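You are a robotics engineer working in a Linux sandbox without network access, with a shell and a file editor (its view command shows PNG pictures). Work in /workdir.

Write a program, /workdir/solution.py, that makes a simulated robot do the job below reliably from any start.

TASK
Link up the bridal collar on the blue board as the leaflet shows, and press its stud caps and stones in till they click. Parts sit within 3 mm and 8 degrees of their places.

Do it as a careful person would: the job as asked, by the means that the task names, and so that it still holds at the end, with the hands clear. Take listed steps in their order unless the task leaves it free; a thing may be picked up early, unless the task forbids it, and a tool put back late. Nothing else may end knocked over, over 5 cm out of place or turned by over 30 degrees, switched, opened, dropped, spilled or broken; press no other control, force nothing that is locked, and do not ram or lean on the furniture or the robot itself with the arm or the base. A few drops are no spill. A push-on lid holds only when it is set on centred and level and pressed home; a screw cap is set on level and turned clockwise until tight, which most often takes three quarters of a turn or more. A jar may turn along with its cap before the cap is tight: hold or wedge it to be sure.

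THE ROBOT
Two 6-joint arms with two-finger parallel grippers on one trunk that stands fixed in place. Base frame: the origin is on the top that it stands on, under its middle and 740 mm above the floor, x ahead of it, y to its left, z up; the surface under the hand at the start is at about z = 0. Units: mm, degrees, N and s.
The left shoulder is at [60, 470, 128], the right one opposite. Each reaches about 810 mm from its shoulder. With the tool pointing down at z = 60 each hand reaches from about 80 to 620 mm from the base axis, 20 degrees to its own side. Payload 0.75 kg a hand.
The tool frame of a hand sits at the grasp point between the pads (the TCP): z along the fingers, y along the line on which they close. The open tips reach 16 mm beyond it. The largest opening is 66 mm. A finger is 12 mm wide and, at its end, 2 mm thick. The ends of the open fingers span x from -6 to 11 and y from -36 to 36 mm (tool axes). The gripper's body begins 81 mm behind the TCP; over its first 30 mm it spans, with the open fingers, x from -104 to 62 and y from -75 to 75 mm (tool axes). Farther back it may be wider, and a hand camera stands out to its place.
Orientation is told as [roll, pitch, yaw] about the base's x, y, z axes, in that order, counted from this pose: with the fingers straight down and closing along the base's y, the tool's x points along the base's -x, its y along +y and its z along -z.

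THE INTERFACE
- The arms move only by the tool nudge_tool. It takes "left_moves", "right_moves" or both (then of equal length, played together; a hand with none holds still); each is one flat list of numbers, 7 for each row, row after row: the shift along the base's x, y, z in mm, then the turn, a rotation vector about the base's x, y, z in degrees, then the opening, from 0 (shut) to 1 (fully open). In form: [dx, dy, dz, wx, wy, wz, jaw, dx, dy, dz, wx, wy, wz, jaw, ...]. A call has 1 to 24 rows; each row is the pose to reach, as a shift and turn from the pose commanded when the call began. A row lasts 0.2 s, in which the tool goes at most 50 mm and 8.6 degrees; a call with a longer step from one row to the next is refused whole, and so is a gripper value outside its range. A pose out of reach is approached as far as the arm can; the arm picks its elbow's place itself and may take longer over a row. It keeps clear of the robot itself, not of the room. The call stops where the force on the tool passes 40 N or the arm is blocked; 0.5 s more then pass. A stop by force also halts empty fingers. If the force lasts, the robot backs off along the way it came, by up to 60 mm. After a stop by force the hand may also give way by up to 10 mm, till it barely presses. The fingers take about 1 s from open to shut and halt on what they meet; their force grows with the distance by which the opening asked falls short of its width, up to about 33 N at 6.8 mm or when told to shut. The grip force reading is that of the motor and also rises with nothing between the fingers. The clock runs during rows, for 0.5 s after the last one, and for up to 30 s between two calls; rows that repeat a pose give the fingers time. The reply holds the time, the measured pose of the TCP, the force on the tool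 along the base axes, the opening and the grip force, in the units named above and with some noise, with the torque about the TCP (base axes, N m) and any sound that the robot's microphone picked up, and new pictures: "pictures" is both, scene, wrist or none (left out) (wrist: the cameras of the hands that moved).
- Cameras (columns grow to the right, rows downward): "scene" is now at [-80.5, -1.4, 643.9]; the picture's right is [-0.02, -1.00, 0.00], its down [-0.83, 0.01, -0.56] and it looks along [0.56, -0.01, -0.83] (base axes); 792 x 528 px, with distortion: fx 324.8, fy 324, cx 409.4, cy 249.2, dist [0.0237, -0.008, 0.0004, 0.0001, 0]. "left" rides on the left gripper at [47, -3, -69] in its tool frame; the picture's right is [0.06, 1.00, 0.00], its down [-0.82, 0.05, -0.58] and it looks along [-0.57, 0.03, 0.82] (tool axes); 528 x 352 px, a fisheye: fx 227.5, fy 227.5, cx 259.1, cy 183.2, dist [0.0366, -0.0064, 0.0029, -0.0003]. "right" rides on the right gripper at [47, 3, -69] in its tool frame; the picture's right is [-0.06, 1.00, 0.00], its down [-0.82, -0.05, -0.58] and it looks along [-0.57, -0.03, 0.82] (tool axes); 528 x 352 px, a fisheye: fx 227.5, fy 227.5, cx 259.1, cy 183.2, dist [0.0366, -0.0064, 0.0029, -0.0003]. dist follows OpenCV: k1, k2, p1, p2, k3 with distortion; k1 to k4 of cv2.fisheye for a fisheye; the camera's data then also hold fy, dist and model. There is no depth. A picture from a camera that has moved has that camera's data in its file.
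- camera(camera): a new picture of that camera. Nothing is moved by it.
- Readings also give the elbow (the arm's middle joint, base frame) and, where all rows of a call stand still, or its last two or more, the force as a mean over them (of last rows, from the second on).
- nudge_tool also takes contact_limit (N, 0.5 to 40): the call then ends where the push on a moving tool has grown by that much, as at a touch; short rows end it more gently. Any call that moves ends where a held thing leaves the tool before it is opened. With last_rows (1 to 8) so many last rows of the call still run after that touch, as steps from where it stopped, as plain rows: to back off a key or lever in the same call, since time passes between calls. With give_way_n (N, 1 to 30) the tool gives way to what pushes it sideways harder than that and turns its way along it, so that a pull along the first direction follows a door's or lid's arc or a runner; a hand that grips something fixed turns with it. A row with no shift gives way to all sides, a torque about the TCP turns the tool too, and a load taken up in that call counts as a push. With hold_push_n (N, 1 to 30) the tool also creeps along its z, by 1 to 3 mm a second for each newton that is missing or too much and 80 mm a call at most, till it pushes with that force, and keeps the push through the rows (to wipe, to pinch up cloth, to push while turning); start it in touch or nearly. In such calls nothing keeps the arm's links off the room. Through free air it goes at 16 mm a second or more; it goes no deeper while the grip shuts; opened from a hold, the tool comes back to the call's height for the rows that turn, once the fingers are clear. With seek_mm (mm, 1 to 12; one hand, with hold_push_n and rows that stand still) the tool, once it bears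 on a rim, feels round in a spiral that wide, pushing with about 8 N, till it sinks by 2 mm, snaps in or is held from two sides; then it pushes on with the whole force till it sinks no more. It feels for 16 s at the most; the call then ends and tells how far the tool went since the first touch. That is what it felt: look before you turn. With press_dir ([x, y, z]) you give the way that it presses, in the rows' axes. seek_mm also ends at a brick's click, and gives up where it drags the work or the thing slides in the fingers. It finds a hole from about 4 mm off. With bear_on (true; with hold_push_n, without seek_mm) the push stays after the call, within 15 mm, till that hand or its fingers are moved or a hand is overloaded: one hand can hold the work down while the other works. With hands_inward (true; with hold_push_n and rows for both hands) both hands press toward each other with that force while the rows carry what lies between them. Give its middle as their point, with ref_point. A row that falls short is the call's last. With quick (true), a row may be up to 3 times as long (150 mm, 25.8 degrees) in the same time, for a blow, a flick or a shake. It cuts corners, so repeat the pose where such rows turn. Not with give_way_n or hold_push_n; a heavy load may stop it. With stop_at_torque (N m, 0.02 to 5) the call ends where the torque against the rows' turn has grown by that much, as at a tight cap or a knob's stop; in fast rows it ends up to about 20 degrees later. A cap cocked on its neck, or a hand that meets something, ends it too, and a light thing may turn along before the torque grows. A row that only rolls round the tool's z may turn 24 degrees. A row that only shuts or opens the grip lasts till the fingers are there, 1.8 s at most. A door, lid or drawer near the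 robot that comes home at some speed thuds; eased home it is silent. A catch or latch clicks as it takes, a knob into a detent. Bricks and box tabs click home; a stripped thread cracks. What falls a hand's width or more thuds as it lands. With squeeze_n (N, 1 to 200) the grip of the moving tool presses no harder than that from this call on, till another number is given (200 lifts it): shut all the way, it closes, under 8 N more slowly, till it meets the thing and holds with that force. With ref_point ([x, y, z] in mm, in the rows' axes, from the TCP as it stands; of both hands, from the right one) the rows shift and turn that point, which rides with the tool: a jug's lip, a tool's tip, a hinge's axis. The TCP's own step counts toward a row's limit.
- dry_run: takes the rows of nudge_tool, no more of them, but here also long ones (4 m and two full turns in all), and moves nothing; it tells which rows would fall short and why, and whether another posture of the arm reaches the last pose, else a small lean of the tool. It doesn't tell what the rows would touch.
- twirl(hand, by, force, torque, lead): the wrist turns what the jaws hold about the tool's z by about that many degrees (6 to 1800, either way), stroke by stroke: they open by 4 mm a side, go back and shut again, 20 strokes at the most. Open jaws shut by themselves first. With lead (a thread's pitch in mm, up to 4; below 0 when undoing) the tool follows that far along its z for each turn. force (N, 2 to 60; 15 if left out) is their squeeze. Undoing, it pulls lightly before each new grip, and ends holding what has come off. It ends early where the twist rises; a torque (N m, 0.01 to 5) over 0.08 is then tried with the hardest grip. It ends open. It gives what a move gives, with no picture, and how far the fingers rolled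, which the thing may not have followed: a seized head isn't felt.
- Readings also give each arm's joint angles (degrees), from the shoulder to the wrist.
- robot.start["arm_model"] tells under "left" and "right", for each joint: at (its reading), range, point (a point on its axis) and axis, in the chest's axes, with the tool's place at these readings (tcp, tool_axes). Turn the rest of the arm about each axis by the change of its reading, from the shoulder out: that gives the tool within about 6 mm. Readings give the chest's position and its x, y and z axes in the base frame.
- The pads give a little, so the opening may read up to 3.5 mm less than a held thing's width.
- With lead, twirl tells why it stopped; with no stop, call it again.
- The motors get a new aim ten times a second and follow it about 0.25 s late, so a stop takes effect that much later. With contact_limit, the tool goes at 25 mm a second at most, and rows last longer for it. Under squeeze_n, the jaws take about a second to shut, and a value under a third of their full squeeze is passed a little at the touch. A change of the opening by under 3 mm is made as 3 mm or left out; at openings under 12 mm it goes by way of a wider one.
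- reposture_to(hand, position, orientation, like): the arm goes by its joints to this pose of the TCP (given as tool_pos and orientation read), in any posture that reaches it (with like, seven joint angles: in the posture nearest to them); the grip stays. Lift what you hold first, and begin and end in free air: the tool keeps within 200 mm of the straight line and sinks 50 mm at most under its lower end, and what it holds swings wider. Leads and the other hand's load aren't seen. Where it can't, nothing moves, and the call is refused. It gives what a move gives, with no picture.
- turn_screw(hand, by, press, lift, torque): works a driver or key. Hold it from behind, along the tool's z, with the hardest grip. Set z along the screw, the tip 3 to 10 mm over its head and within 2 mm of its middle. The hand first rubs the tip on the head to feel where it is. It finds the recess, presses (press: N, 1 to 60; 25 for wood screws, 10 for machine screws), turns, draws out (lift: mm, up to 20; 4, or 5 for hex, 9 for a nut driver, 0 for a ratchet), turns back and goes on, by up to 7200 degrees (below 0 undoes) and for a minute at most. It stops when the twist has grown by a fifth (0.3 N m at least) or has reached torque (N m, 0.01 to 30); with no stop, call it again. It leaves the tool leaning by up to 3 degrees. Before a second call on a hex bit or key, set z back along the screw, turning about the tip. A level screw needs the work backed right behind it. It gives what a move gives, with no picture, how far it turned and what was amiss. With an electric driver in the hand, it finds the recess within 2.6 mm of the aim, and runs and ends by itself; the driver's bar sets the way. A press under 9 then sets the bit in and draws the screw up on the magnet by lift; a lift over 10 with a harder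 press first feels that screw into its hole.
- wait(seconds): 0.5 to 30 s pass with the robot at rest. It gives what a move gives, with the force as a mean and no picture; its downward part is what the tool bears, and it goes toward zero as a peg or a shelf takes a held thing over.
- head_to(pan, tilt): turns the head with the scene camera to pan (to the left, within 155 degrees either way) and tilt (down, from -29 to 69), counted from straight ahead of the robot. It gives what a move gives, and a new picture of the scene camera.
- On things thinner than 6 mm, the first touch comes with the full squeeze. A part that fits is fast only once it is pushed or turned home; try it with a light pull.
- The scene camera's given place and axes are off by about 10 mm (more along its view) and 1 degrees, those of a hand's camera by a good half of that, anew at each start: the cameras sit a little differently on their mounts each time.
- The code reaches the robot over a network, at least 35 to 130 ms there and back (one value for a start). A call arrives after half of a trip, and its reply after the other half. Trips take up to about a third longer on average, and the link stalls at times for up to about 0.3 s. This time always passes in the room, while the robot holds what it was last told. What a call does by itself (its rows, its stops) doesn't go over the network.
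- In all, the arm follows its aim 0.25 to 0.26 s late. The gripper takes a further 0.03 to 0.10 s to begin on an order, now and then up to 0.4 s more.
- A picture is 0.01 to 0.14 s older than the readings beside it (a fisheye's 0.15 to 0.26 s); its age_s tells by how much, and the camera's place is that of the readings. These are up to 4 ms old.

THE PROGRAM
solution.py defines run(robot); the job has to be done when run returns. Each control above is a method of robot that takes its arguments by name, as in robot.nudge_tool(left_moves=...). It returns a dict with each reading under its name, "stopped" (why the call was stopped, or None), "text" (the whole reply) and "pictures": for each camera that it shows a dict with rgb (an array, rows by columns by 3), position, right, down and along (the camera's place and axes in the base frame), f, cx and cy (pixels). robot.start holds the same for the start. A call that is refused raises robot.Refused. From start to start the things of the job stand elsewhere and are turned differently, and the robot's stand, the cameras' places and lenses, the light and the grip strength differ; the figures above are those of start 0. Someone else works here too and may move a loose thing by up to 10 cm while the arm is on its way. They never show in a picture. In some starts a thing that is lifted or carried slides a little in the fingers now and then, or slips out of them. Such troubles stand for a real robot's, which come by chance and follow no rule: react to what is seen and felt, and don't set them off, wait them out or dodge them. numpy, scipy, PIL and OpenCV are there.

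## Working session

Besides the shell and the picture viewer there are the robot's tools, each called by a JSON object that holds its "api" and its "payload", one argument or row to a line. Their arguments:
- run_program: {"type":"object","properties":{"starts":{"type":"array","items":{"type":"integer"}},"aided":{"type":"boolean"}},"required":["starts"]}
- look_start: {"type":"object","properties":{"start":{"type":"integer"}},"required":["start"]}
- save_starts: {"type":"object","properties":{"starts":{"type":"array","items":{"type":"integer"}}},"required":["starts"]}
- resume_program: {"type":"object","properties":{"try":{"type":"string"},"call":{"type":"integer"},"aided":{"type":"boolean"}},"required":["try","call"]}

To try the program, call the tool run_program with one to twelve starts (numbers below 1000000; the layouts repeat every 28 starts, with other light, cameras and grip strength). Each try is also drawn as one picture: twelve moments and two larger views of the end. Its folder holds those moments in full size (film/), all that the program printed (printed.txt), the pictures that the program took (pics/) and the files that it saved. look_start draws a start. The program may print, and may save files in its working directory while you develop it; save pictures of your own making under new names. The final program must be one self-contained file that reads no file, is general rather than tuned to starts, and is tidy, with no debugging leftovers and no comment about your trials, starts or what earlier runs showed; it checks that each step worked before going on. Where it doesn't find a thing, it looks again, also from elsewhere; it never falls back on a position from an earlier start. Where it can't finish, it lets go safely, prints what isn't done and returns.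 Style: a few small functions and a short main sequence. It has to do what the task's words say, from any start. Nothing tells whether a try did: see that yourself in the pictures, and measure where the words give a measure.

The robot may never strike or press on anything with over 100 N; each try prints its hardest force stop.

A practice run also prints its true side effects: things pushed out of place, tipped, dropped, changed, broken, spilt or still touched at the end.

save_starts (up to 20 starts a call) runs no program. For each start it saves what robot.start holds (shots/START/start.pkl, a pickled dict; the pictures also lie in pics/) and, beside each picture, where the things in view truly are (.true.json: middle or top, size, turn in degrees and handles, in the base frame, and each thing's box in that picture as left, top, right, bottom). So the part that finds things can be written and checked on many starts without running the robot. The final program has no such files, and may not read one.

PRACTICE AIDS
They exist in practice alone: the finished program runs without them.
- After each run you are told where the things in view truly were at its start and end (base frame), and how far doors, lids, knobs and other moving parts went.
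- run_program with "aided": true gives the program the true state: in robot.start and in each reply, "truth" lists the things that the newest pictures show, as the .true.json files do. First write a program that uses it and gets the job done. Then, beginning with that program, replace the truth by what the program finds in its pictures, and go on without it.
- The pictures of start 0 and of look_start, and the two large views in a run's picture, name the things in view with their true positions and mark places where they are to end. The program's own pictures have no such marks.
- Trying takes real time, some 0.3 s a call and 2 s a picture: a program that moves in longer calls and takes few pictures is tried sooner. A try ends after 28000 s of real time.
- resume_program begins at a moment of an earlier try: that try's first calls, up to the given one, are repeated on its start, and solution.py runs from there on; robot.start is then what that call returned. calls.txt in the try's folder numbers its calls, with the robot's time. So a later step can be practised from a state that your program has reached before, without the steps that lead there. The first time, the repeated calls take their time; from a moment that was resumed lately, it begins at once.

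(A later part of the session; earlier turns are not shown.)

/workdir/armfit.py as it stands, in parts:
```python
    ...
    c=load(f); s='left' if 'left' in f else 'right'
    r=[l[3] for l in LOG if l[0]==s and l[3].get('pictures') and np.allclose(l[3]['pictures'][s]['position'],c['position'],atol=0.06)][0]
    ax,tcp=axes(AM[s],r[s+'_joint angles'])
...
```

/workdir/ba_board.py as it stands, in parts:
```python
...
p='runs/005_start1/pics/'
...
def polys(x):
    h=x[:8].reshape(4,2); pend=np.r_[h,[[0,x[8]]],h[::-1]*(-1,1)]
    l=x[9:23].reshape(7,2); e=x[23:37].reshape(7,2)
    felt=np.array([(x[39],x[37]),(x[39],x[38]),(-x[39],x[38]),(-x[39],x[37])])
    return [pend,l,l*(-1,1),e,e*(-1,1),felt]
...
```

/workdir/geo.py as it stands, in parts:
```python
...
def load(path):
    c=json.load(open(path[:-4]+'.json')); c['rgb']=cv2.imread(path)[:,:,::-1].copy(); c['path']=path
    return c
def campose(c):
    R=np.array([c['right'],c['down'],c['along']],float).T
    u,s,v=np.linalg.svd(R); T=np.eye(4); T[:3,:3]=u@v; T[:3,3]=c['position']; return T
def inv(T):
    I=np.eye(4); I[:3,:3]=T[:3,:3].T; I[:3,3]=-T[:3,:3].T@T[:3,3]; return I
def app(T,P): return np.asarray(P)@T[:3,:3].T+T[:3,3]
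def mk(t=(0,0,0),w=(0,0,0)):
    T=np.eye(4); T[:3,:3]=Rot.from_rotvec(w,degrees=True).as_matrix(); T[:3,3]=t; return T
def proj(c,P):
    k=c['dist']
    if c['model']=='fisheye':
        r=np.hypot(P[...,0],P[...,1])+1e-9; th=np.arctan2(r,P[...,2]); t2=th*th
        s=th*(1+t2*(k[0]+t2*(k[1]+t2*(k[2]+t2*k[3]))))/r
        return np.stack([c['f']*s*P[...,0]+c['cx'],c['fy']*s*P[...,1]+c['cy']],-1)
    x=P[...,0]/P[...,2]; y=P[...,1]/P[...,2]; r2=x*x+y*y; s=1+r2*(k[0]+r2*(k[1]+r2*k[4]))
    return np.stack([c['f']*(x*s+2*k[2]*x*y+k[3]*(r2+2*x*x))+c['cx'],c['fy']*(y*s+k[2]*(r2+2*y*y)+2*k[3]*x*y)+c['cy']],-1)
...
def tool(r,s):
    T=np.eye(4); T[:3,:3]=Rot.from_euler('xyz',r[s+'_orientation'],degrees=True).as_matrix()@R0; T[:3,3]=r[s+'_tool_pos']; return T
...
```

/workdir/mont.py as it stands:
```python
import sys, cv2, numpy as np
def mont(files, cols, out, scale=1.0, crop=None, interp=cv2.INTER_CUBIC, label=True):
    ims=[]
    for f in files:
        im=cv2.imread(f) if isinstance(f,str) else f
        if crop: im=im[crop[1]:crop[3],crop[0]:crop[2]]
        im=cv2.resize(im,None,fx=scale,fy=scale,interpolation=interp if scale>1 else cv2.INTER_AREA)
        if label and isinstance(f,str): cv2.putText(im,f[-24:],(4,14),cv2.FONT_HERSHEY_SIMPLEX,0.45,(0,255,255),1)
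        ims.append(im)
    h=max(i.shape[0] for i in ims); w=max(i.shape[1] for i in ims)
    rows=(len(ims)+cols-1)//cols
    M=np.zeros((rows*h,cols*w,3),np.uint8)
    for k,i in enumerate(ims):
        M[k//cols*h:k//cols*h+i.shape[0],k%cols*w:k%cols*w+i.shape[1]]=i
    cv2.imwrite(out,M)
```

View /workdir/v/a.png

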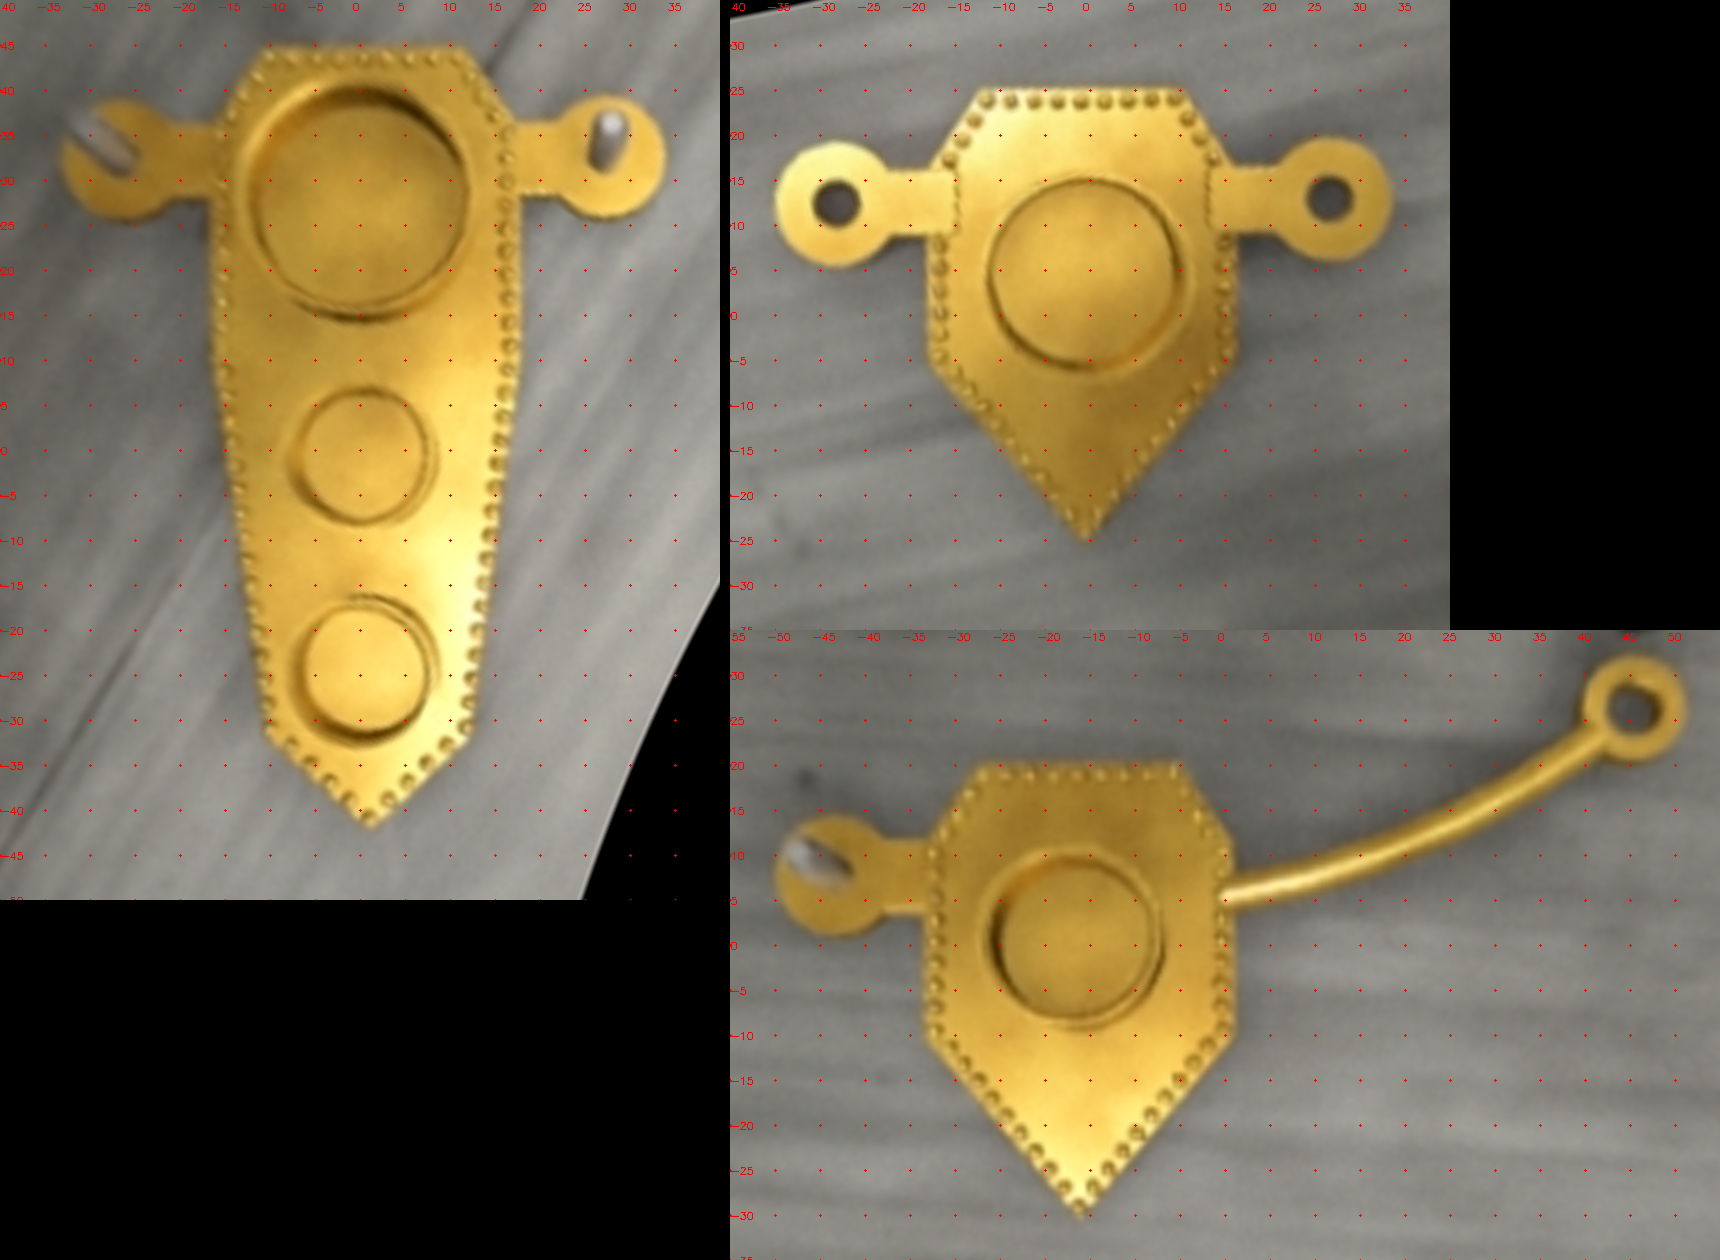

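```bash
cd /workdir; cat > ba_plate.py <<'E'
from geo import *
import ba_board as bb
x,_,_=pickle.load(open('ba_board.pkl','rb'))
P=bb.polys(x)
pend=np.array([(11,12),(17,3),(17,-22),(11,-64),(0,-74),(-11,-64),(-17,-22),(-17,3),(-11,12)],float)
link=np.array([(-11,12),(11,12),(17,3),(17,-18),(0,-38),(-17,-18),(-17,3)],float)
def R2(a): a=np.radians(a); return np.array([[np.cos(a),-np.sin(a)],[np.sin(a),np.cos(a)]])
def f(p):
    return np.r_[(P[0]*p[0]-pend-(0,p[1])).ravel(),(P[1]*p[0]-link@R2(p[4]).T-p[2:4]).ravel(),(np.roll(P[3],-1,0)*p[0]-link@R2(p[7]).T-p[5:7]).ravel()]
r=least_squares(f,[1.05,-23,-50,-10,-32,-80,20,-64]); print(r.x.round(4).tolist(),np.abs(r.fun).max()); p=r.x
for L in (26.5,27,27.5):
    print(L,(-L,p[1]),p[2:4]+R2(p[4])@(L,0),p[2:4]+R2(p[4])@(-L,0),p[5:7]+R2(p[7])@(L,0))
print(P[5]*p[0])
W=pickle.load(open('cams005.pkl','rb'))
pp='runs/005_start1/pics/'
def seg(a,b,z0,z1,n,m=1.0):
    a=np.array(a,float);b=np.array(b,float);L=np.linalg.norm(b-a);t=np.linspace(m/L,1-m/L,n)[:,None];d=(b-a)/L
    return np.c_[a+(b-a)*t,np.tile([-d[1],d[0],z0,z1],(n,1))]
def arc(c,r,a0,a1,z0,z1,n,s=1):
    a=np.radians(np.linspace(a0,a1,n)); return np.c_[c[0]+r*np.cos(a),c[1]+r*np.sin(a),s*np.cos(a),s*np.sin(a),0*a+z0,0*a+z1]
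names='t grow L rl nw lz0 lz1 rh ringx ringy ringr ringz0 ringz1 plz1 tipL tipP'.split()
x0=np.array([2,0,26.5,6.5,3.5,2,4,2.7,61,20,5.5,0,2,2,-38,-74.])
def shape(kind,x):
    t,g,L,rl,nw,lz0,lz1,rh,rx,ry,rr,rz0,rz1,plz1,tl,tp=x
    H=[(0,12),(11,12),(17,3)],([(17,-5),(17,-22),(11,-64),(0,tp)] if kind=='pendant' else [(17,-5),(17,-18),(0,tl)])
    S=[seg(a,b,0,t,n) for h in H for a,b,n in zip(h,h[1:],(7,10,8) if h is H[1] else (7,5))]
    S=np.concatenate(S); S[:,:2]+=g*S[:,2:4]
    z=(lz0,lz1) if kind=='link' else (0,plz1)
    lug=np.r_[arc((L,0),rl,-130,130,*z,20),seg((17.5,nw),(21,nw),*z,2),seg((21,-nw),(17.5,-nw),*z,2)]
    if kind=='link': lug=np.r_[lug,arc((L,0),rh,0,330,*z,12,-1)]
    m=np.array([-1,1,-1,1,1,1])
    if kind in('pendant','link'): return np.r_[S,S*m,lug,lug*m]
    A=np.r_[S,S*m,lug*m,arc((rx,ry),rr,-120,190,rz0,rz1,16)]
    return A if kind=='right' else A*m
def pts(S,T):
    cam=inv(T)[:3,3]; z=np.where(((cam[:2]-S[:,:2])*S[:,2:4]).sum(1)>0,S[:,4],S[:,5])
    return np.c_[S[:,:2],z]
def measure(c,T,S,w):
    Pn=pts(S,T); uv=proj(c,app(T,Pn)); t=proj(c,app(T,Pn+0.1*np.c_[S[:,3],-S[:,2],0*S[:,0]]))-uv; t/=np.linalg.norm(t,axis=1)[:,None]; n=np.c_[t[:,1],-t[:,0]]
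    o=proj(c,app(T,Pn+0.1*np.c_[S[:,2:4],0*S[:,0]]))-uv; n*=np.sign((n*o).sum(1))[:,None]
    s=np.arange(-w-4,w+4.01,0.25); Q=uv[:,None]+n[:,None]*s[None,:,None]
    im=c['rgb'].astype(np.float32); Y=im[...,0]-im[...,2]
    pr=ndi.map_coordinates(Y,[Q[...,1],Q[...,0]],order=1)
    f=-ndi.gaussian_filter1d(pr,3,axis=1,order=1)*4; f[:,:16]=0; f[:,-16:]=0
    i=f.argmax(1).clip(1,len(s)-2); r=np.arange(len(i)); a,b,cc=f[r,i-1],f[r,i],f[r,i+1]
    off=s[i]+0.25*0.5*(a-cc)/(a-2*b+cc-1e-9)
    ok=(b>12)&(np.abs(off)<w-0.3)&(ndi.map_coordinates(im.sum(2),[Q[:,-8,1],Q[:,-8,0]],order=1)>140)
    return ok,uv+n*off[:,None],n
D=[]
for kind,ns,cen,yaw,o in (('pendant',(7,11,15,18,22,26,30,33,37),(220,197),-148,(0.5,32.5)),('link',(45,49,53,56,60,63,67,71,75),(295,315),77,(-0.5,13)),('right',(82,86,90,93,97,101,105,108,112),(344,181),-86,(-16,8)),('left',(119,123,126,130,133,137,140,144,147),(428,313),163,(16,8))):
    for n in ns:
        fn=pp+f'{n:03d}_left.png'; D.append([kind,load(fn),inv(W[fn])@mk((*cen,0),(0,0,yaw))@mk((*o,0))])
upd=bb.upd
x=x0.copy()
for it,w in enumerate((8,5,3,2,2,2)):
    M=[measure(c,T,shape(k,x),w) for k,c,T in D]
    def res(i,T,x):
        ok,q,n=M[i]; return ((proj(D[i][1],app(T,pts(shape(D[i][0],x),T)))-q)*n).sum(1)[ok]
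    for gn in range(3):
        nx=len(x); H=np.zeros((nx+6*len(D),)*2); g=np.zeros(len(H)); rs=[]
        for i,(k,c,T) in enumerate(D):
            r=res(i,T,x); rs.append(r)
            J=np.stack([(res(i,T,x+np.eye(nx)[k]*1e-4)-r)/1e-4 for k in range(nx)]+[(res(i,T@mk(*(np.eye(6)[k]*1e-4).reshape(2,3)),x)-r)/1e-4 for k in range(6)],1).clip(-20,20)
            Wt=1/(1+(r/(0.2*w))**2); idx=np.r_[:nx,nx+6*i:nx+6*i+6]
            H[np.ix_(idx,idx)]+=J.T@(J*Wt[:,None]); g[idx]+=J.T@(Wt*r)
            if it<2: H[idx[-4:-1],idx[-4:-1]]+=30
        H+=np.eye(len(H))*1e-2
        if it<1: H[:nx,:nx]+=np.eye(nx)*1e3
        d=-np.linalg.solve(H,g); x+=d[:nx]
        for i in range(len(D)): D[i][2]=D[i][2]@mk(*d[nx+6*i:nx+6*i+6].reshape(2,3))
print(dict(zip(names,x.round(2).tolist())))
for (k,c,T),r in zip(D,rs):
    A=W[c['path']]@T; print(k,c['path'][-12:],len(r),round(1.48*np.median(np.abs(r)),2),A[:3,3],Rot.from_matrix(A[:3,:3]).as_euler('zyx',degrees=True))
pickle.dump([(k,c['path'],T) for k,c,T in D],open('ba_plate.pkl','wb'))
E
python3 ba_plate.py
```

```text
[1.0487, -23.1703, -48.8345, -9.0633, -31.983, -82.7772, 28.6295, -64.1039] 0.10240387504314796
26.5 (-26.5, np.float64(-23.17032806163741)) [-26.36 -23.1 ] [-71.31   4.97] [-71.2    4.79]
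27 (-27, np.float64(-23.17032806163741)) [-25.93 -23.36] [-71.74   5.24] [-70.99   4.34]
27.5 (-27.5, np.float64(-23.17032806163741)) [-25.51 -23.63] [-72.16   5.5 ] [-70.77   3.89]
[[ 123.75  104.13]
 [ 123.75 -104.13]
 [-123.75 -104.13]
 [-123.75  104.13]]
{'t': 0.65, 'grow': 0.24, 'L': 26.73, 'rl': 6.58, 'nw': 3.94, 'lz0': 2.32, 'lz1': 3.08, 'rh': 2.45, 'ringx': 61.19, 'ringy': 17.54, 'ringr': 5.51, 'ringz0': 0.55, 'ringz1': 1.68, 'plz1': 0.68, 'tipL': -37.93, 'tipP': -74.26}
pendant 007_left.png 119 0.22 [236.7  169.26   1.63] [-147.47   -0.17    0.21]
pendant 011_left.png 111 0.23 [237.2  169.41   2.26] [-147.72   -0.22   -0.34]
pendant 015_left.png 103 0.21 [236.94 168.78   1.61] [-147.83   -0.46   -0.44]
pendant 018_left.png 110 0.19 [236.17 169.18   1.91] [-147.61    0.02   -0.54]
pendant 022_left.png 118 0.19 [235.93 169.69   0.89] [-147.58   -0.18   -0.36]
pendant 026_left.png 107 0.24 [236.18 168.49   2.29] [-147.32   -0.49   -0.23]
pendant 030_left.png 116 0.18 [236.49 169.38   1.14] [-147.63    0.12   -0.16]
pendant 033_left.png 119 0.17 [236.81 169.44   1.77] [-147.63   -0.09   -0.5 ]
pendant 037_left.png 113 0.21 [236.73 169.47   1.07] [-147.57   -0.57   -0.24]
link 045_left.png 130 0.17 [282.17 316.97   1.86] [77.46  1.48 -0.38]
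link 049_left.png 100 0.21 [282.66 317.47   1.18] [77.44 -0.36 -0.05]
link 053_left.png 98 0.23 [282.35 316.5    1.48] [77.37 -0.16 -0.08]
link 056_left.png 130 0.18 [281.88 316.75   2.  ] [77.35  1.34  0.76]
link 060_left.png 99 0.14 [281.77 316.71   1.32] [77.18  1.97  1.27]
link 063_left.png 104 0.29 [281.97 315.97   2.72] [77.13  0.14  0.31]
link 067_left.png 118 0.17 [281.56 316.78   1.39] [77.32  0.72  0.31]
link 071_left.png 130 0.16 [281.99 317.09   1.29] [77.48  0.8  -0.01]
link 075_left.png 99 0.15 [282.06 317.36   1.86] [77.74  3.08 -0.99]
right 082_left.png 97 0.11 [350.66 197.78   1.78] [-85.64  -0.03  -0.09]
right 086_left.png 94 0.17 [351.64 197.94   2.05] [-85.77  -0.16   0.12]
right 090_left.png 96 0.17 [351.   197.25   1.2 ] [-85.67  -0.42   0.33]
right 093_left.png 94 0.11 [350.54 197.53   1.83] [-85.69  -0.61   0.27]
right 097_left.png 83 0.14 [349.91 197.12   1.87] [-85.61  -0.73   0.5 ]
right 101_left.png 86 0.17 [350.34 196.71   2.61] [-85.71  -0.27   0.41]
right 105_left.png 98 0.09 [350.59 197.26   1.75] [-85.72  -0.59   0.09]
right 108_left.png 86 0.11 [350.92 197.71   0.82] [-85.6   -0.68   0.04]
right 112_left.png 95 0.14 [350.76 197.94   1.57] [-85.59  -0.     0.2 ]
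left 119_left.png 76 0.15 [409.08 309.96   2.46] [162.82   0.83  -1.04]
left 123_left.png 83 0.13 [409.63 310.43   2.35] [162.78   0.07  -0.08]
left 126_left.png 94 0.19 [409.61 309.31   2.12] [162.9    0.18  -0.33]
left 130_left.png 78 0.15 [409.28 309.77   1.99] [162.76   1.17  -1.92]
left 133_left.png 96 0.14 [408.87 309.82   1.9 ] [162.9   0.5  -0.9]
left 137_left.png 95 0.13 [408.9  308.98   3.21] [162.78  -0.2    0.23]
left 140_left.png 87 0.15 [409.24 309.4    1.88] [162.84   0.59  -1.06]
left 144_left.png 92 0.17 [409.33 309.87   2.29] [162.73   0.8   -1.02]
left 147_left.png 89 0.17 [409.29 310.14   2.38] [162.95   1.14  -0.96]
```

```bash
cd /workdir; cat > ov.py <<'E'
from geo import *
from mont import mont
def overlay(c,T,curves,cen,half=45,s=6):
    u=proj(c,app(T,np.array(cen,float))); x0,y0=int(u[0]-half),int(u[1]-half)
    M=np.array([[s,0,-x0*s],[0,s,-y0*s]],float)
    im=cv2.warpAffine(c['rgb'],M,(2*half*s,2*half*s),flags=cv2.INTER_CUBIC)
    for P,col in curves:
        for q in (proj(c,app(T,P))-(x0,y0))*s: cv2.circle(im,(int(round(q[0])),int(round(q[1]))),1,col,-1)
    return im[:,:,::-1].copy()
def circ(x,y,z,r,n=28): a=np.linspace(0,2*np.pi,n,endpoint=False); return np.c_[x+r*np.cos(a),y+r*np.sin(a),0*a+z]
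if __name__=='__main__':
    D={f[-12:-9]:(k,load(f),T@mk((0,0,-1.35))) for k,f,T in pickle.load(open('ba_plate.pkl','rb'))}
    ims=[]
    def bez(y,r,h=7.5): return [(circ(0,y,h,r),(0,0,255)),(circ(0,y,h,r+1.2),(0,255,0)),(circ(0,y,2,r+1.2),(255,0,0))]
    st=lambda x:[(np.array([[x,0,z] for z in (2,5,8,11)],float),(255,0,0)),(circ(x,0,2,2,8),(0,255,0))]
    for n,cen,h in (('011',(0,-10,5),45),('026',(0,-10,5),45),('015',(0,-46,5),45),('053',(0,-8,5),45),('090',(-6,-4,5),45),('101',(-6,-4,5),45)):
        k,c,T=D[n]
        cv=bez(-5,11.2)+bez(-33.5,6.7)+bez(-57,6.7)+st(26.6)+st(-26.6) if k=='pendant' else bez(-8,9.7) if k=='link' else bez(-7,8.2)+st(-26.6)
        ims.append(overlay(c,T,cv,cen,h))
    mont(ims,3,'v/a.png')
E
python3 ov.py
```

```text
(no output)
```

View /workdir/v/a.png

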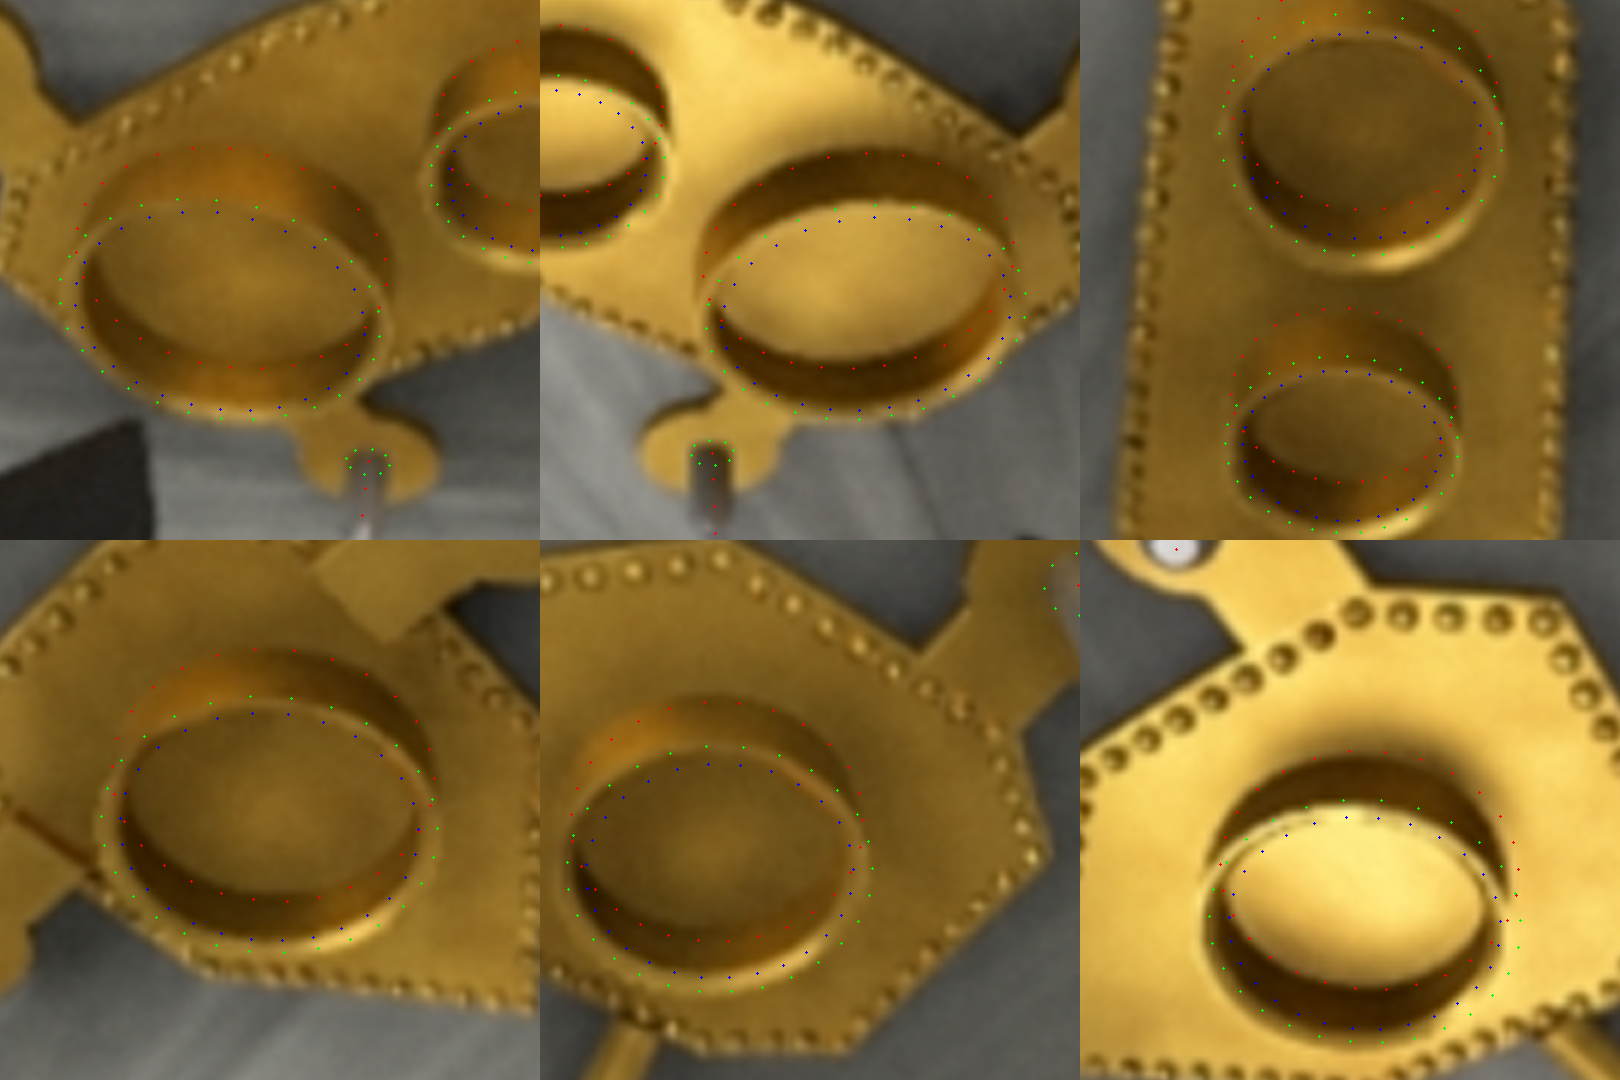

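```bash
cd /workdir; cat > bezfit.py <<'E'
from geo import *
from scipy.optimize import minimize
D=[(k,load(f),T@mk((0,0,-1.35))) for k,f,T in pickle.load(open('ba_plate.pkl','rb'))]
for k,c,T in D: c['g']=ndi.gaussian_filter(np.log(c['rgb'][...,:2].mean(2)+10),0.5)
def score(kinds,x,y,ri,ro,h,hi,t,tf):
    tot=0
    for k,c,T in D:
        if k not in kinds: continue
        cam=inv(T)[:3,3]; d=cam[:2]-(x,y); 
        if np.hypot(*d)<25: continue
        a=np.arctan2(d[1],d[0])+np.radians(np.linspace(-75,75,31))
        for r,z,far,sg in ((ro,t,0,-1),(ro,h,0,1),(ri,hi,1,1),(ri,tf,1,-1)):
            b=a+far*np.pi; P=np.c_[x+r*np.cos(b),y+r*np.sin(b),0*b+z]; uv=proj(c,app(T,P))
            tn=np.gradient(uv,axis=0); n=np.c_[tn[:,1],-tn[:,0]]; n/=np.linalg.norm(n,axis=1)[:,None]
            n*=np.sign(((proj(c,app(T,P+(0,0,.1)))-uv)*n).sum(1))[:,None]
            f=lambda q: ndi.map_coordinates(c['g'],[q[:,1],q[:,0]],order=3,prefilter=False)
            tot+=sg*(f(uv+n*.7)-f(uv-n*.7)).mean()
    return tot
for kinds,y,r in ((['pendant'],-4.7,11.2),(['pendant'],-33,6.7),(['pendant'],-56.2,6.7),(['link'],-8,9.7),(['left'],-8,8.2),(['right'],-8,8.2)):
    o=minimize(lambda p:-score(kinds,*p),[0,y,r,r+1.2,7.7,7.3,2,2],method='Powell',options=dict(xtol=1e-2,ftol=1e-4),bounds=[(-1,1),(y-1.5,y+1.5),(r-1,r+1),(r,r+2),(6.5,9),(6,9),(1,3),(1,3.5)])
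    print(kinds,o.x,round(o.fun,2))
# stones
W=pickle.load(open('cams005.pkl','rb'))
from ov import overlay,circ
from mont import mont
def sil(prof,cen,T,n=48):
    cam=inv(T)[:3,3]-cen; a=np.linspace(0,2*np.pi,72,endpoint=False)
    P=np.concatenate([np.c_[r*np.cos(a),r*np.sin(a),0*a+z] for r,z in prof])+cen
    return P
ims=[]
for n,cen,R,H,hc in ((248,(285,-262),6,11,8),(257,(190,-292),11,16,10),(265,(392,-233),6.5,14,10),(274,(256,-211),9.5,16,10),(282,(331,-216),8,15,10)):
    f=f'runs/005_start1/pics/{n}_right.png'; c=load(f); T=inv(W[f]); im=c['rgb'].astype(np.float32)
    col=ndi.gaussian_filter(im,(0.6,0.6,0)); ch=np.abs(col-col.mean(2,keepdims=True)).sum(2) if n!=265 else col.mean(2)
    def hull(p):
        x,y,z,R,hc=p; t=np.linspace(0,np.pi/2,10); prof=[(R,0)]+list(zip(R*np.cos(t),hc+(H-hc)*np.sin(t)))
        P=sil(prof,np.array([x,y,z]),T); uv=proj(c,app(T,P)); u0=uv.mean(0); a=np.linspace(0,2*np.pi,60,endpoint=False); N=np.c_[np.cos(a),np.sin(a)]
        i=(uv@N.T).argmax(0); return P[i],uv[i],N
    p=np.array([*cen,0,R,hc],float)
    for w in (6,3,2,2):
        P,uv,N=hull(p); s=np.arange(-w-2,w+2.01,.25); Q=uv[:,None]+N[:,None]*s[None,:,None]
        pr=ndi.map_coordinates(ch,[Q[...,1],Q[...,0]],order=1); g=-ndi.gaussian_filter1d(pr,2,axis=1,order=1)[:,8:-8]; q=uv+N*s[8:-8][g.argmax(1)][:,None]
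        p=least_squares(lambda p:np.r_[((hull(p)[1]-q)*N).sum(1),(p[3]-R)*30],p,loss='soft_l1',f_scale=.3).x
    print(n,p,np.abs(((hull(p)[1]-q)*N).sum(1)).mean())
    ims.append(overlay(c,T,[(hull(p)[0],(255,255,0)),(circ(*p[:2],p[2]+p[4],p[3]),(0,255,255))],[*p[:2],8],36,5))
mont(ims,5,'v/a.png')
E
python3 bezfit.py
```

```text
['pendant'] [ 0.06 -5.76 11.28 12.72  7.83  7.28  2.23  2.28] -5.59
['pendant'] [ -0.01 -33.01   6.68   8.06   7.58   7.55   2.27   2.62] -3.87
['pendant'] [ -0.02 -56.29   6.88   8.04   7.43   7.38   2.07   2.32] -4.01
['link'] [ 0.03 -7.86  9.79 11.11  7.61  7.5   2.36  2.55] -4.46
['left'] [ 0.07 -7.88  8.42  9.59  7.44  7.38  1.97  2.17] -4.94
['right'] [-0.01 -7.95  8.43  9.58  7.42  7.27  2.08  2.25] -4.94
248 [ 283.96 -261.94    4.66    6.      6.62] 0.3879483628229056
257 [ 193.74 -291.98   -0.36   11.     10.97] 0.18606218095364419
265 [ 394.01 -232.87    1.9     6.5    10.23] 0.12255959012557835
274 [ 259.66 -211.09   -0.53    9.5    10.54] 0.31812630570735634
282 [ 334.72 -216.54   -0.67    8.     10.5 ] 0.12191297872205392
```

View /workdir/v/a.png

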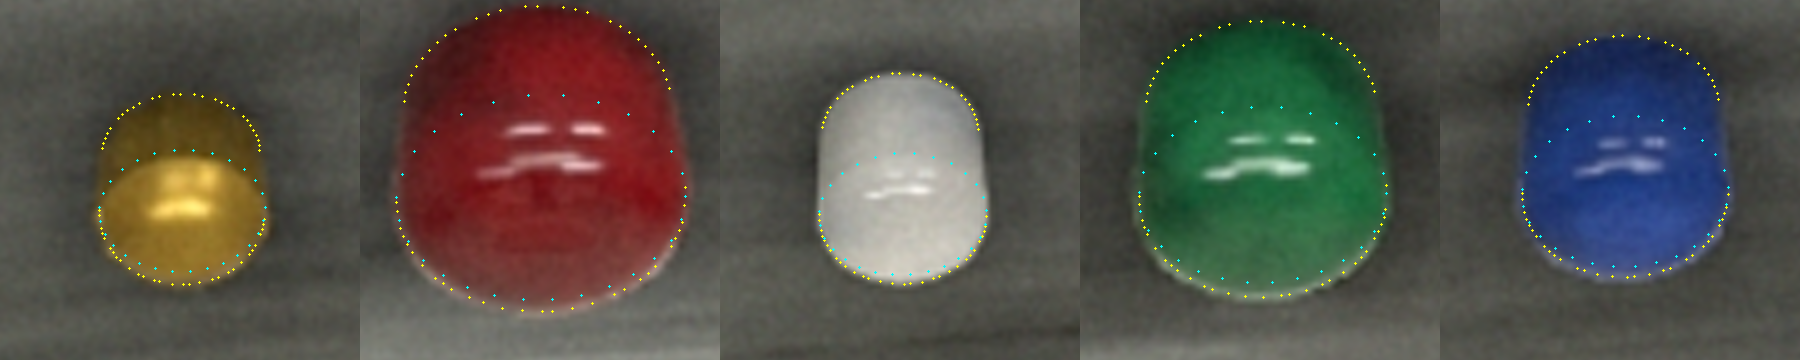

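```bash
cd /workdir; cat > ba_fing.py <<'E'
from geo import *
p='runs/006_start1/pics/'
def nominal(side):
    s=1 if side=='left' else -1
    R=np.array([[0.0585*s,0.9983,0],[-0.8165,0.0478*s,-0.5755],[-0.5745,0.0337*s,0.8178]]).T
    T=np.eye(4); T[:3,:3]=Rot.from_matrix(R).as_matrix(); T[:3,3]=(47,-3*s,-69); return T
M={'left':[], 'right':[]}
for i in range(28):
    d=pickle.load(open(f'shots/{i}/start.pkl','rb'))
    for s in M: M[s].append(inv(tool(d,s))@campose(d['pictures'][s]))
for s in M:
    A=np.mean(M[s],0); print(s,A[:3].round(4).tolist(),np.std(M[s],0)[:3,3],Rot.from_matrix(A[:3,:3]).as_rotvec(degrees=True).round(3).tolist()); 
NOM={s:mk(np.mean(M[s],0)[:3,3],Rot.from_matrix(np.mean(M[s],0)[:3,:3]).as_rotvec(degrees=True)) for s in M}
D=[];G=[]
for s,ns in (('left',(3,5,6,7,9,11,13)),('right',(14,15,17,18,19,22,23))):
    G.append([s,NOM[s].copy()])
    for n,j in zip(ns,(1,.75,.5,.3,.15,.5,1)): D.append((load(p+f'{n:03d}_{s}.png'),len(G)-1,66*j))
G[0][1]=G[0][1]@mk((-1.9,-7,-8.1)); G[1][1]=G[1][1]@mk((1.4,.4,-2.9))
for i in range(2,28):
    d=pickle.load(open(f'shots/{i}/start.pkl','rb'))
    for s in M: G.append([s,NOM[s].copy()]); D.append((d['pictures'][s],len(G)-1,66))
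c=D[0][0]; Tc=inv(G[0][1])
def tri(obs,x0): return least_squares(lambda x:np.concatenate([proj(c,app(Tc,(x+(0,w/2,0))*(1,sg,1)))-uv for w,sg,uv in obs]),x0).x
N=tri([(66,-1,(189.5,155.7)),(66,1,(336,163)),(33,-1,(226,156.5))],[4,0,16]); F=tri([(66,-1,(191.6,173.6)),(66,1,(332,178.6)),(33,-1,(227,175))],[-4,0,16])
A=tri([(66,-1,(71,212)),(0,-1,(193.6,226)),(66,1,(452,227))],[20,20,-30]); Cc=tri([(66,-1,(149,350)),(66,1,(371,350)),(33,-1,(195,350))],[-20,0,-40])
print(N,F,A,Cc)
# A0 A1 B0 B1 C0 C1
x=np.r_[N+(A-N)*.06,N+(A-N)*.85,N+(F-N)*.25,N+(F-N)*.75,F+(Cc-F)*.05,F+(Cc-F)*.9]
x0=x.copy(); NS=(20,5,30); OUT=np.array([[1,1,1],[0,-1,1],[0,-1,0]],float)
def pts(x,w):
    L=x.reshape(3,2,3); P=np.concatenate([a+(b-a)*np.linspace(0,1,n)[:,None] for (a,b),n in zip(L,NS)])+(0,w/2,0)
    t=np.concatenate([np.tile(b-a,(n,1)) for (a,b),n in zip(L,NS)]); o=np.repeat(OUT,NS,0); m=(1,-1,1)
    return np.r_[P,P*m],np.r_[t,t*m],np.r_[o,o*m]
def measure(c,T,x,wd,w):
    Pn,t,o=pts(x,wd); uv=proj(c,app(T,Pn)); t=proj(c,app(T,Pn+0.001*t))-uv; t/=np.linalg.norm(t,axis=1)[:,None]; n=np.c_[t[:,1],-t[:,0]]
    n*=np.sign((n*(proj(c,app(T,Pn+.01*o))-uv)).sum(1))[:,None]
    s=np.arange(-w-4,w+4.01,0.25); Q=uv[:,None]+n[:,None]*s[None,:,None]
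    pr=ndi.map_coordinates(c['rgb'].astype(np.float32).mean(2),[Q[...,1],Q[...,0]],order=1,mode='nearest')
    f=ndi.gaussian_filter1d(pr,3,axis=1,order=1)*4; f*=np.roll(pr,10,1)<70; f[:,:16]=0; f[:,-16:]=0
    i=f.argmax(1).clip(1,len(s)-2); r=np.arange(len(i)); a,b,cc=f[r,i-1],f[r,i],f[r,i+1]
    off=s[i]+0.25*0.5*(a-cc)/(a-2*b+cc-1e-9)
    ok=(b>8)&(np.abs(off)<w-0.3)&(uv[:,1]<348)
    return ok,uv+n*off[:,None],n
dw=np.zeros(len(D))
for it,w in enumerate((30,20,10,5,3,2,2,2)):
    Ms=[measure(c,inv(G[g][1]),x,wd+dw[i],w) for i,(c,g,wd) in enumerate(D)]
    def res(i,T,x,e=0):
        ok,q,n=Ms[i]; return ((proj(D[i][0],app(inv(T),pts(x,D[i][2]+dw[i]+e)[0]))-q)*n).sum(1)[ok]
    for gn in range(3):
        nx=18; n0=nx+6*len(G); H=np.zeros((n0+len(D),)*2); gr=np.zeros(len(H)); rs=[]
        for i,(c,g,wd) in enumerate(D):
            T=G[g][1]; r=res(i,T,x); rs.append(r)
            J=np.stack([(res(i,T,x+np.eye(nx)[k]*1e-4)-r)/1e-4 for k in range(nx)]+[(res(i,T@mk(*(np.eye(6)[k]*1e-4).reshape(2,3)),x)-r)/1e-4 for k in range(6)]+[(res(i,T,x,1e-4)-r)/1e-4],1)
            Wt=1/(1+(r/(0.15*w))**2)/(0.15*w)**2; idx=np.r_[:nx,nx+6*g:nx+6*g+6,n0+i]
            H[np.ix_(idx,idx)]+=J.T@(J*Wt[:,None]); gr[idx]+=J.T@(Wt*r)
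            H[n0+i,n0+i]+=1/0.05**2; gr[n0+i]+=dw[i]/0.05**2
        for g,(s,T) in enumerate(G):
            E=inv(NOM[s])@T; e=np.r_[E[:3,3],Rot.from_matrix(E[:3,:3]).as_rotvec(degrees=True)]; pw=1/np.array([4,4,6,.6,.6,.6])**2; idx=np.arange(nx+6*g,nx+6*g+6)
            H[idx,idx]+=pw; gr[idx]+=pw*e
        for k in range(6):
            t=x0.reshape(3,2,3)[k//2]; t=t[1]-t[0]; t/=np.linalg.norm(t); H[3*k:3*k+3,3*k:3*k+3]+=np.outer(t,t)*10+np.eye(3)*(3 if it<2 else .01)
        d=-np.linalg.solve(H,gr); x+=d[:nx]; dw+=d[n0:]
        for g in range(len(G)): G[g][1]=G[g][1]@mk(*d[nx+6*g:nx+6*g+6].reshape(2,3))
print(x.reshape(6,3).round(2).tolist()); print(dw[:14])
print([(len(r),float(round(1.48*np.median(np.abs(r)),2))) for r in rs])
E=np.array([np.r_[(inv(NOM[s])@T)[:3,3],Rot.from_matrix((inv(NOM[s])@T)[:3,:3]).as_rotvec(degrees=True)] for s,T in G]); print(E[:8]); print(E.mean(0),E.std(0),np.abs(E).max(0))
pickle.dump((x,G),open('ba_fing.pkl','wb'))
E
time python3 ba_fing.py
```

```text
left [[0.0597, -0.8168, -0.5738, 46.9463], [0.9982, 0.0487, 0.0345, -2.8036], [-0.0003, -0.5748, 0.8183, -68.908]] [0.35 0.31 0.2 ] [-28.08, -26.429, 83.641]
right [[-0.0599, -0.8168, -0.5738, 47.0512], [0.9982, -0.0491, -0.0343, 2.786], [-0.0001, -0.5748, 0.8183, -68.8526]] [0.36 0.33 0.3 ] [-26.864, -28.514, 90.219]
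[ 8.25  0.79 17.64] [-0.05  0.22 15.85] [ 23.17  16.85 -39.44] [-21.5    4.37 -55.47]
[[8.34, 3.01, 14.33], [16.98, 22.4, -29.69], [6.32, 0.06, 16.74], [2.0, -0.02, 16.59], [-3.27, 0.37, 12.91], [-25.13, 6.46, -46.55]]
[-0.07  0.25 -0.06  0.05  0.02 -0.06 -0.06 -0.05  0.26 -0.09  0.03 -0.05 -0.08 -0.07]
[(109, 0.13), (110, 0.21), (109, 0.18), (108, 0.2), (107, 0.18), (109, 0.15), (110, 0.12), (109, 0.13), (109, 0.2), (108, 0.2), (106, 0.16), (108, 0.18), (108, 0.19), (108, 0.12), (97, 0.12), (107, 0.12), (105, 0.12), (73, 0.13), (110, 0.11), (110, 0.1), (107, 0.14), (103, 0.12), (96, 0.13), (109, 0.12), (108, 0.13), (106, 0.08), (102, 0.1), (109, 0.1), (107, 0.13), (109, 0.09), (103, 0.14), (106, 0.1), (100, 0.11), (109, 0.14), (109, 0.14), (110, 0.13), (103, 0.12), (105, 0.13), (104, 0.13), (105, 0.09), (100, 0.1), (101, 0.09), (106, 0.12), (105, 0.13), (108, 0.14), (106, 0.1), (103, 0.12), (106, 0.14), (96, 0.13), (110, 0.11), (98, 0.13), (110, 0.12), (108, 0.14), (108, 0.16), (104, 0.11), (107, 0.09), (105, 0.14), (107, 0.12), (101, 0.13), (103, 0.12), (109, 0.11), (103, 0.11), (107, 0.11), (107, 0.14), (102, 0.09), (107, 0.09)]
[[-2.25 -6.75 -6.96 -0.27  0.33  0.22]
 [ 1.35  0.26 -1.36  0.45 -0.03  0.03]
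 [-0.56  1.74 -1.66 -0.91  0.2  -0.13]
 [ 4.48 -1.59 -3.25  0.21  0.29  0.08]
 [-0.71  4.78  5.61 -0.44  0.75 -0.12]
 [-3.59  1.8   1.77  0.12 -1.64  1.5 ]
 [ 5.24 -2.84 -3.05  0.26  0.65  0.56]
 [-1.19  0.39  3.81 -0.31 -0.78 -0.15]]
[-0.67 -0.02 -0.02 -0.01 -0.    0.09] [3.07 2.89 6.97 0.31 0.42 0.39] [ 6.97  6.75 14.58  0.91  1.64  1.5 ]
real	0m6.708s
user	0m6.684s
sys	0m0.111s
```

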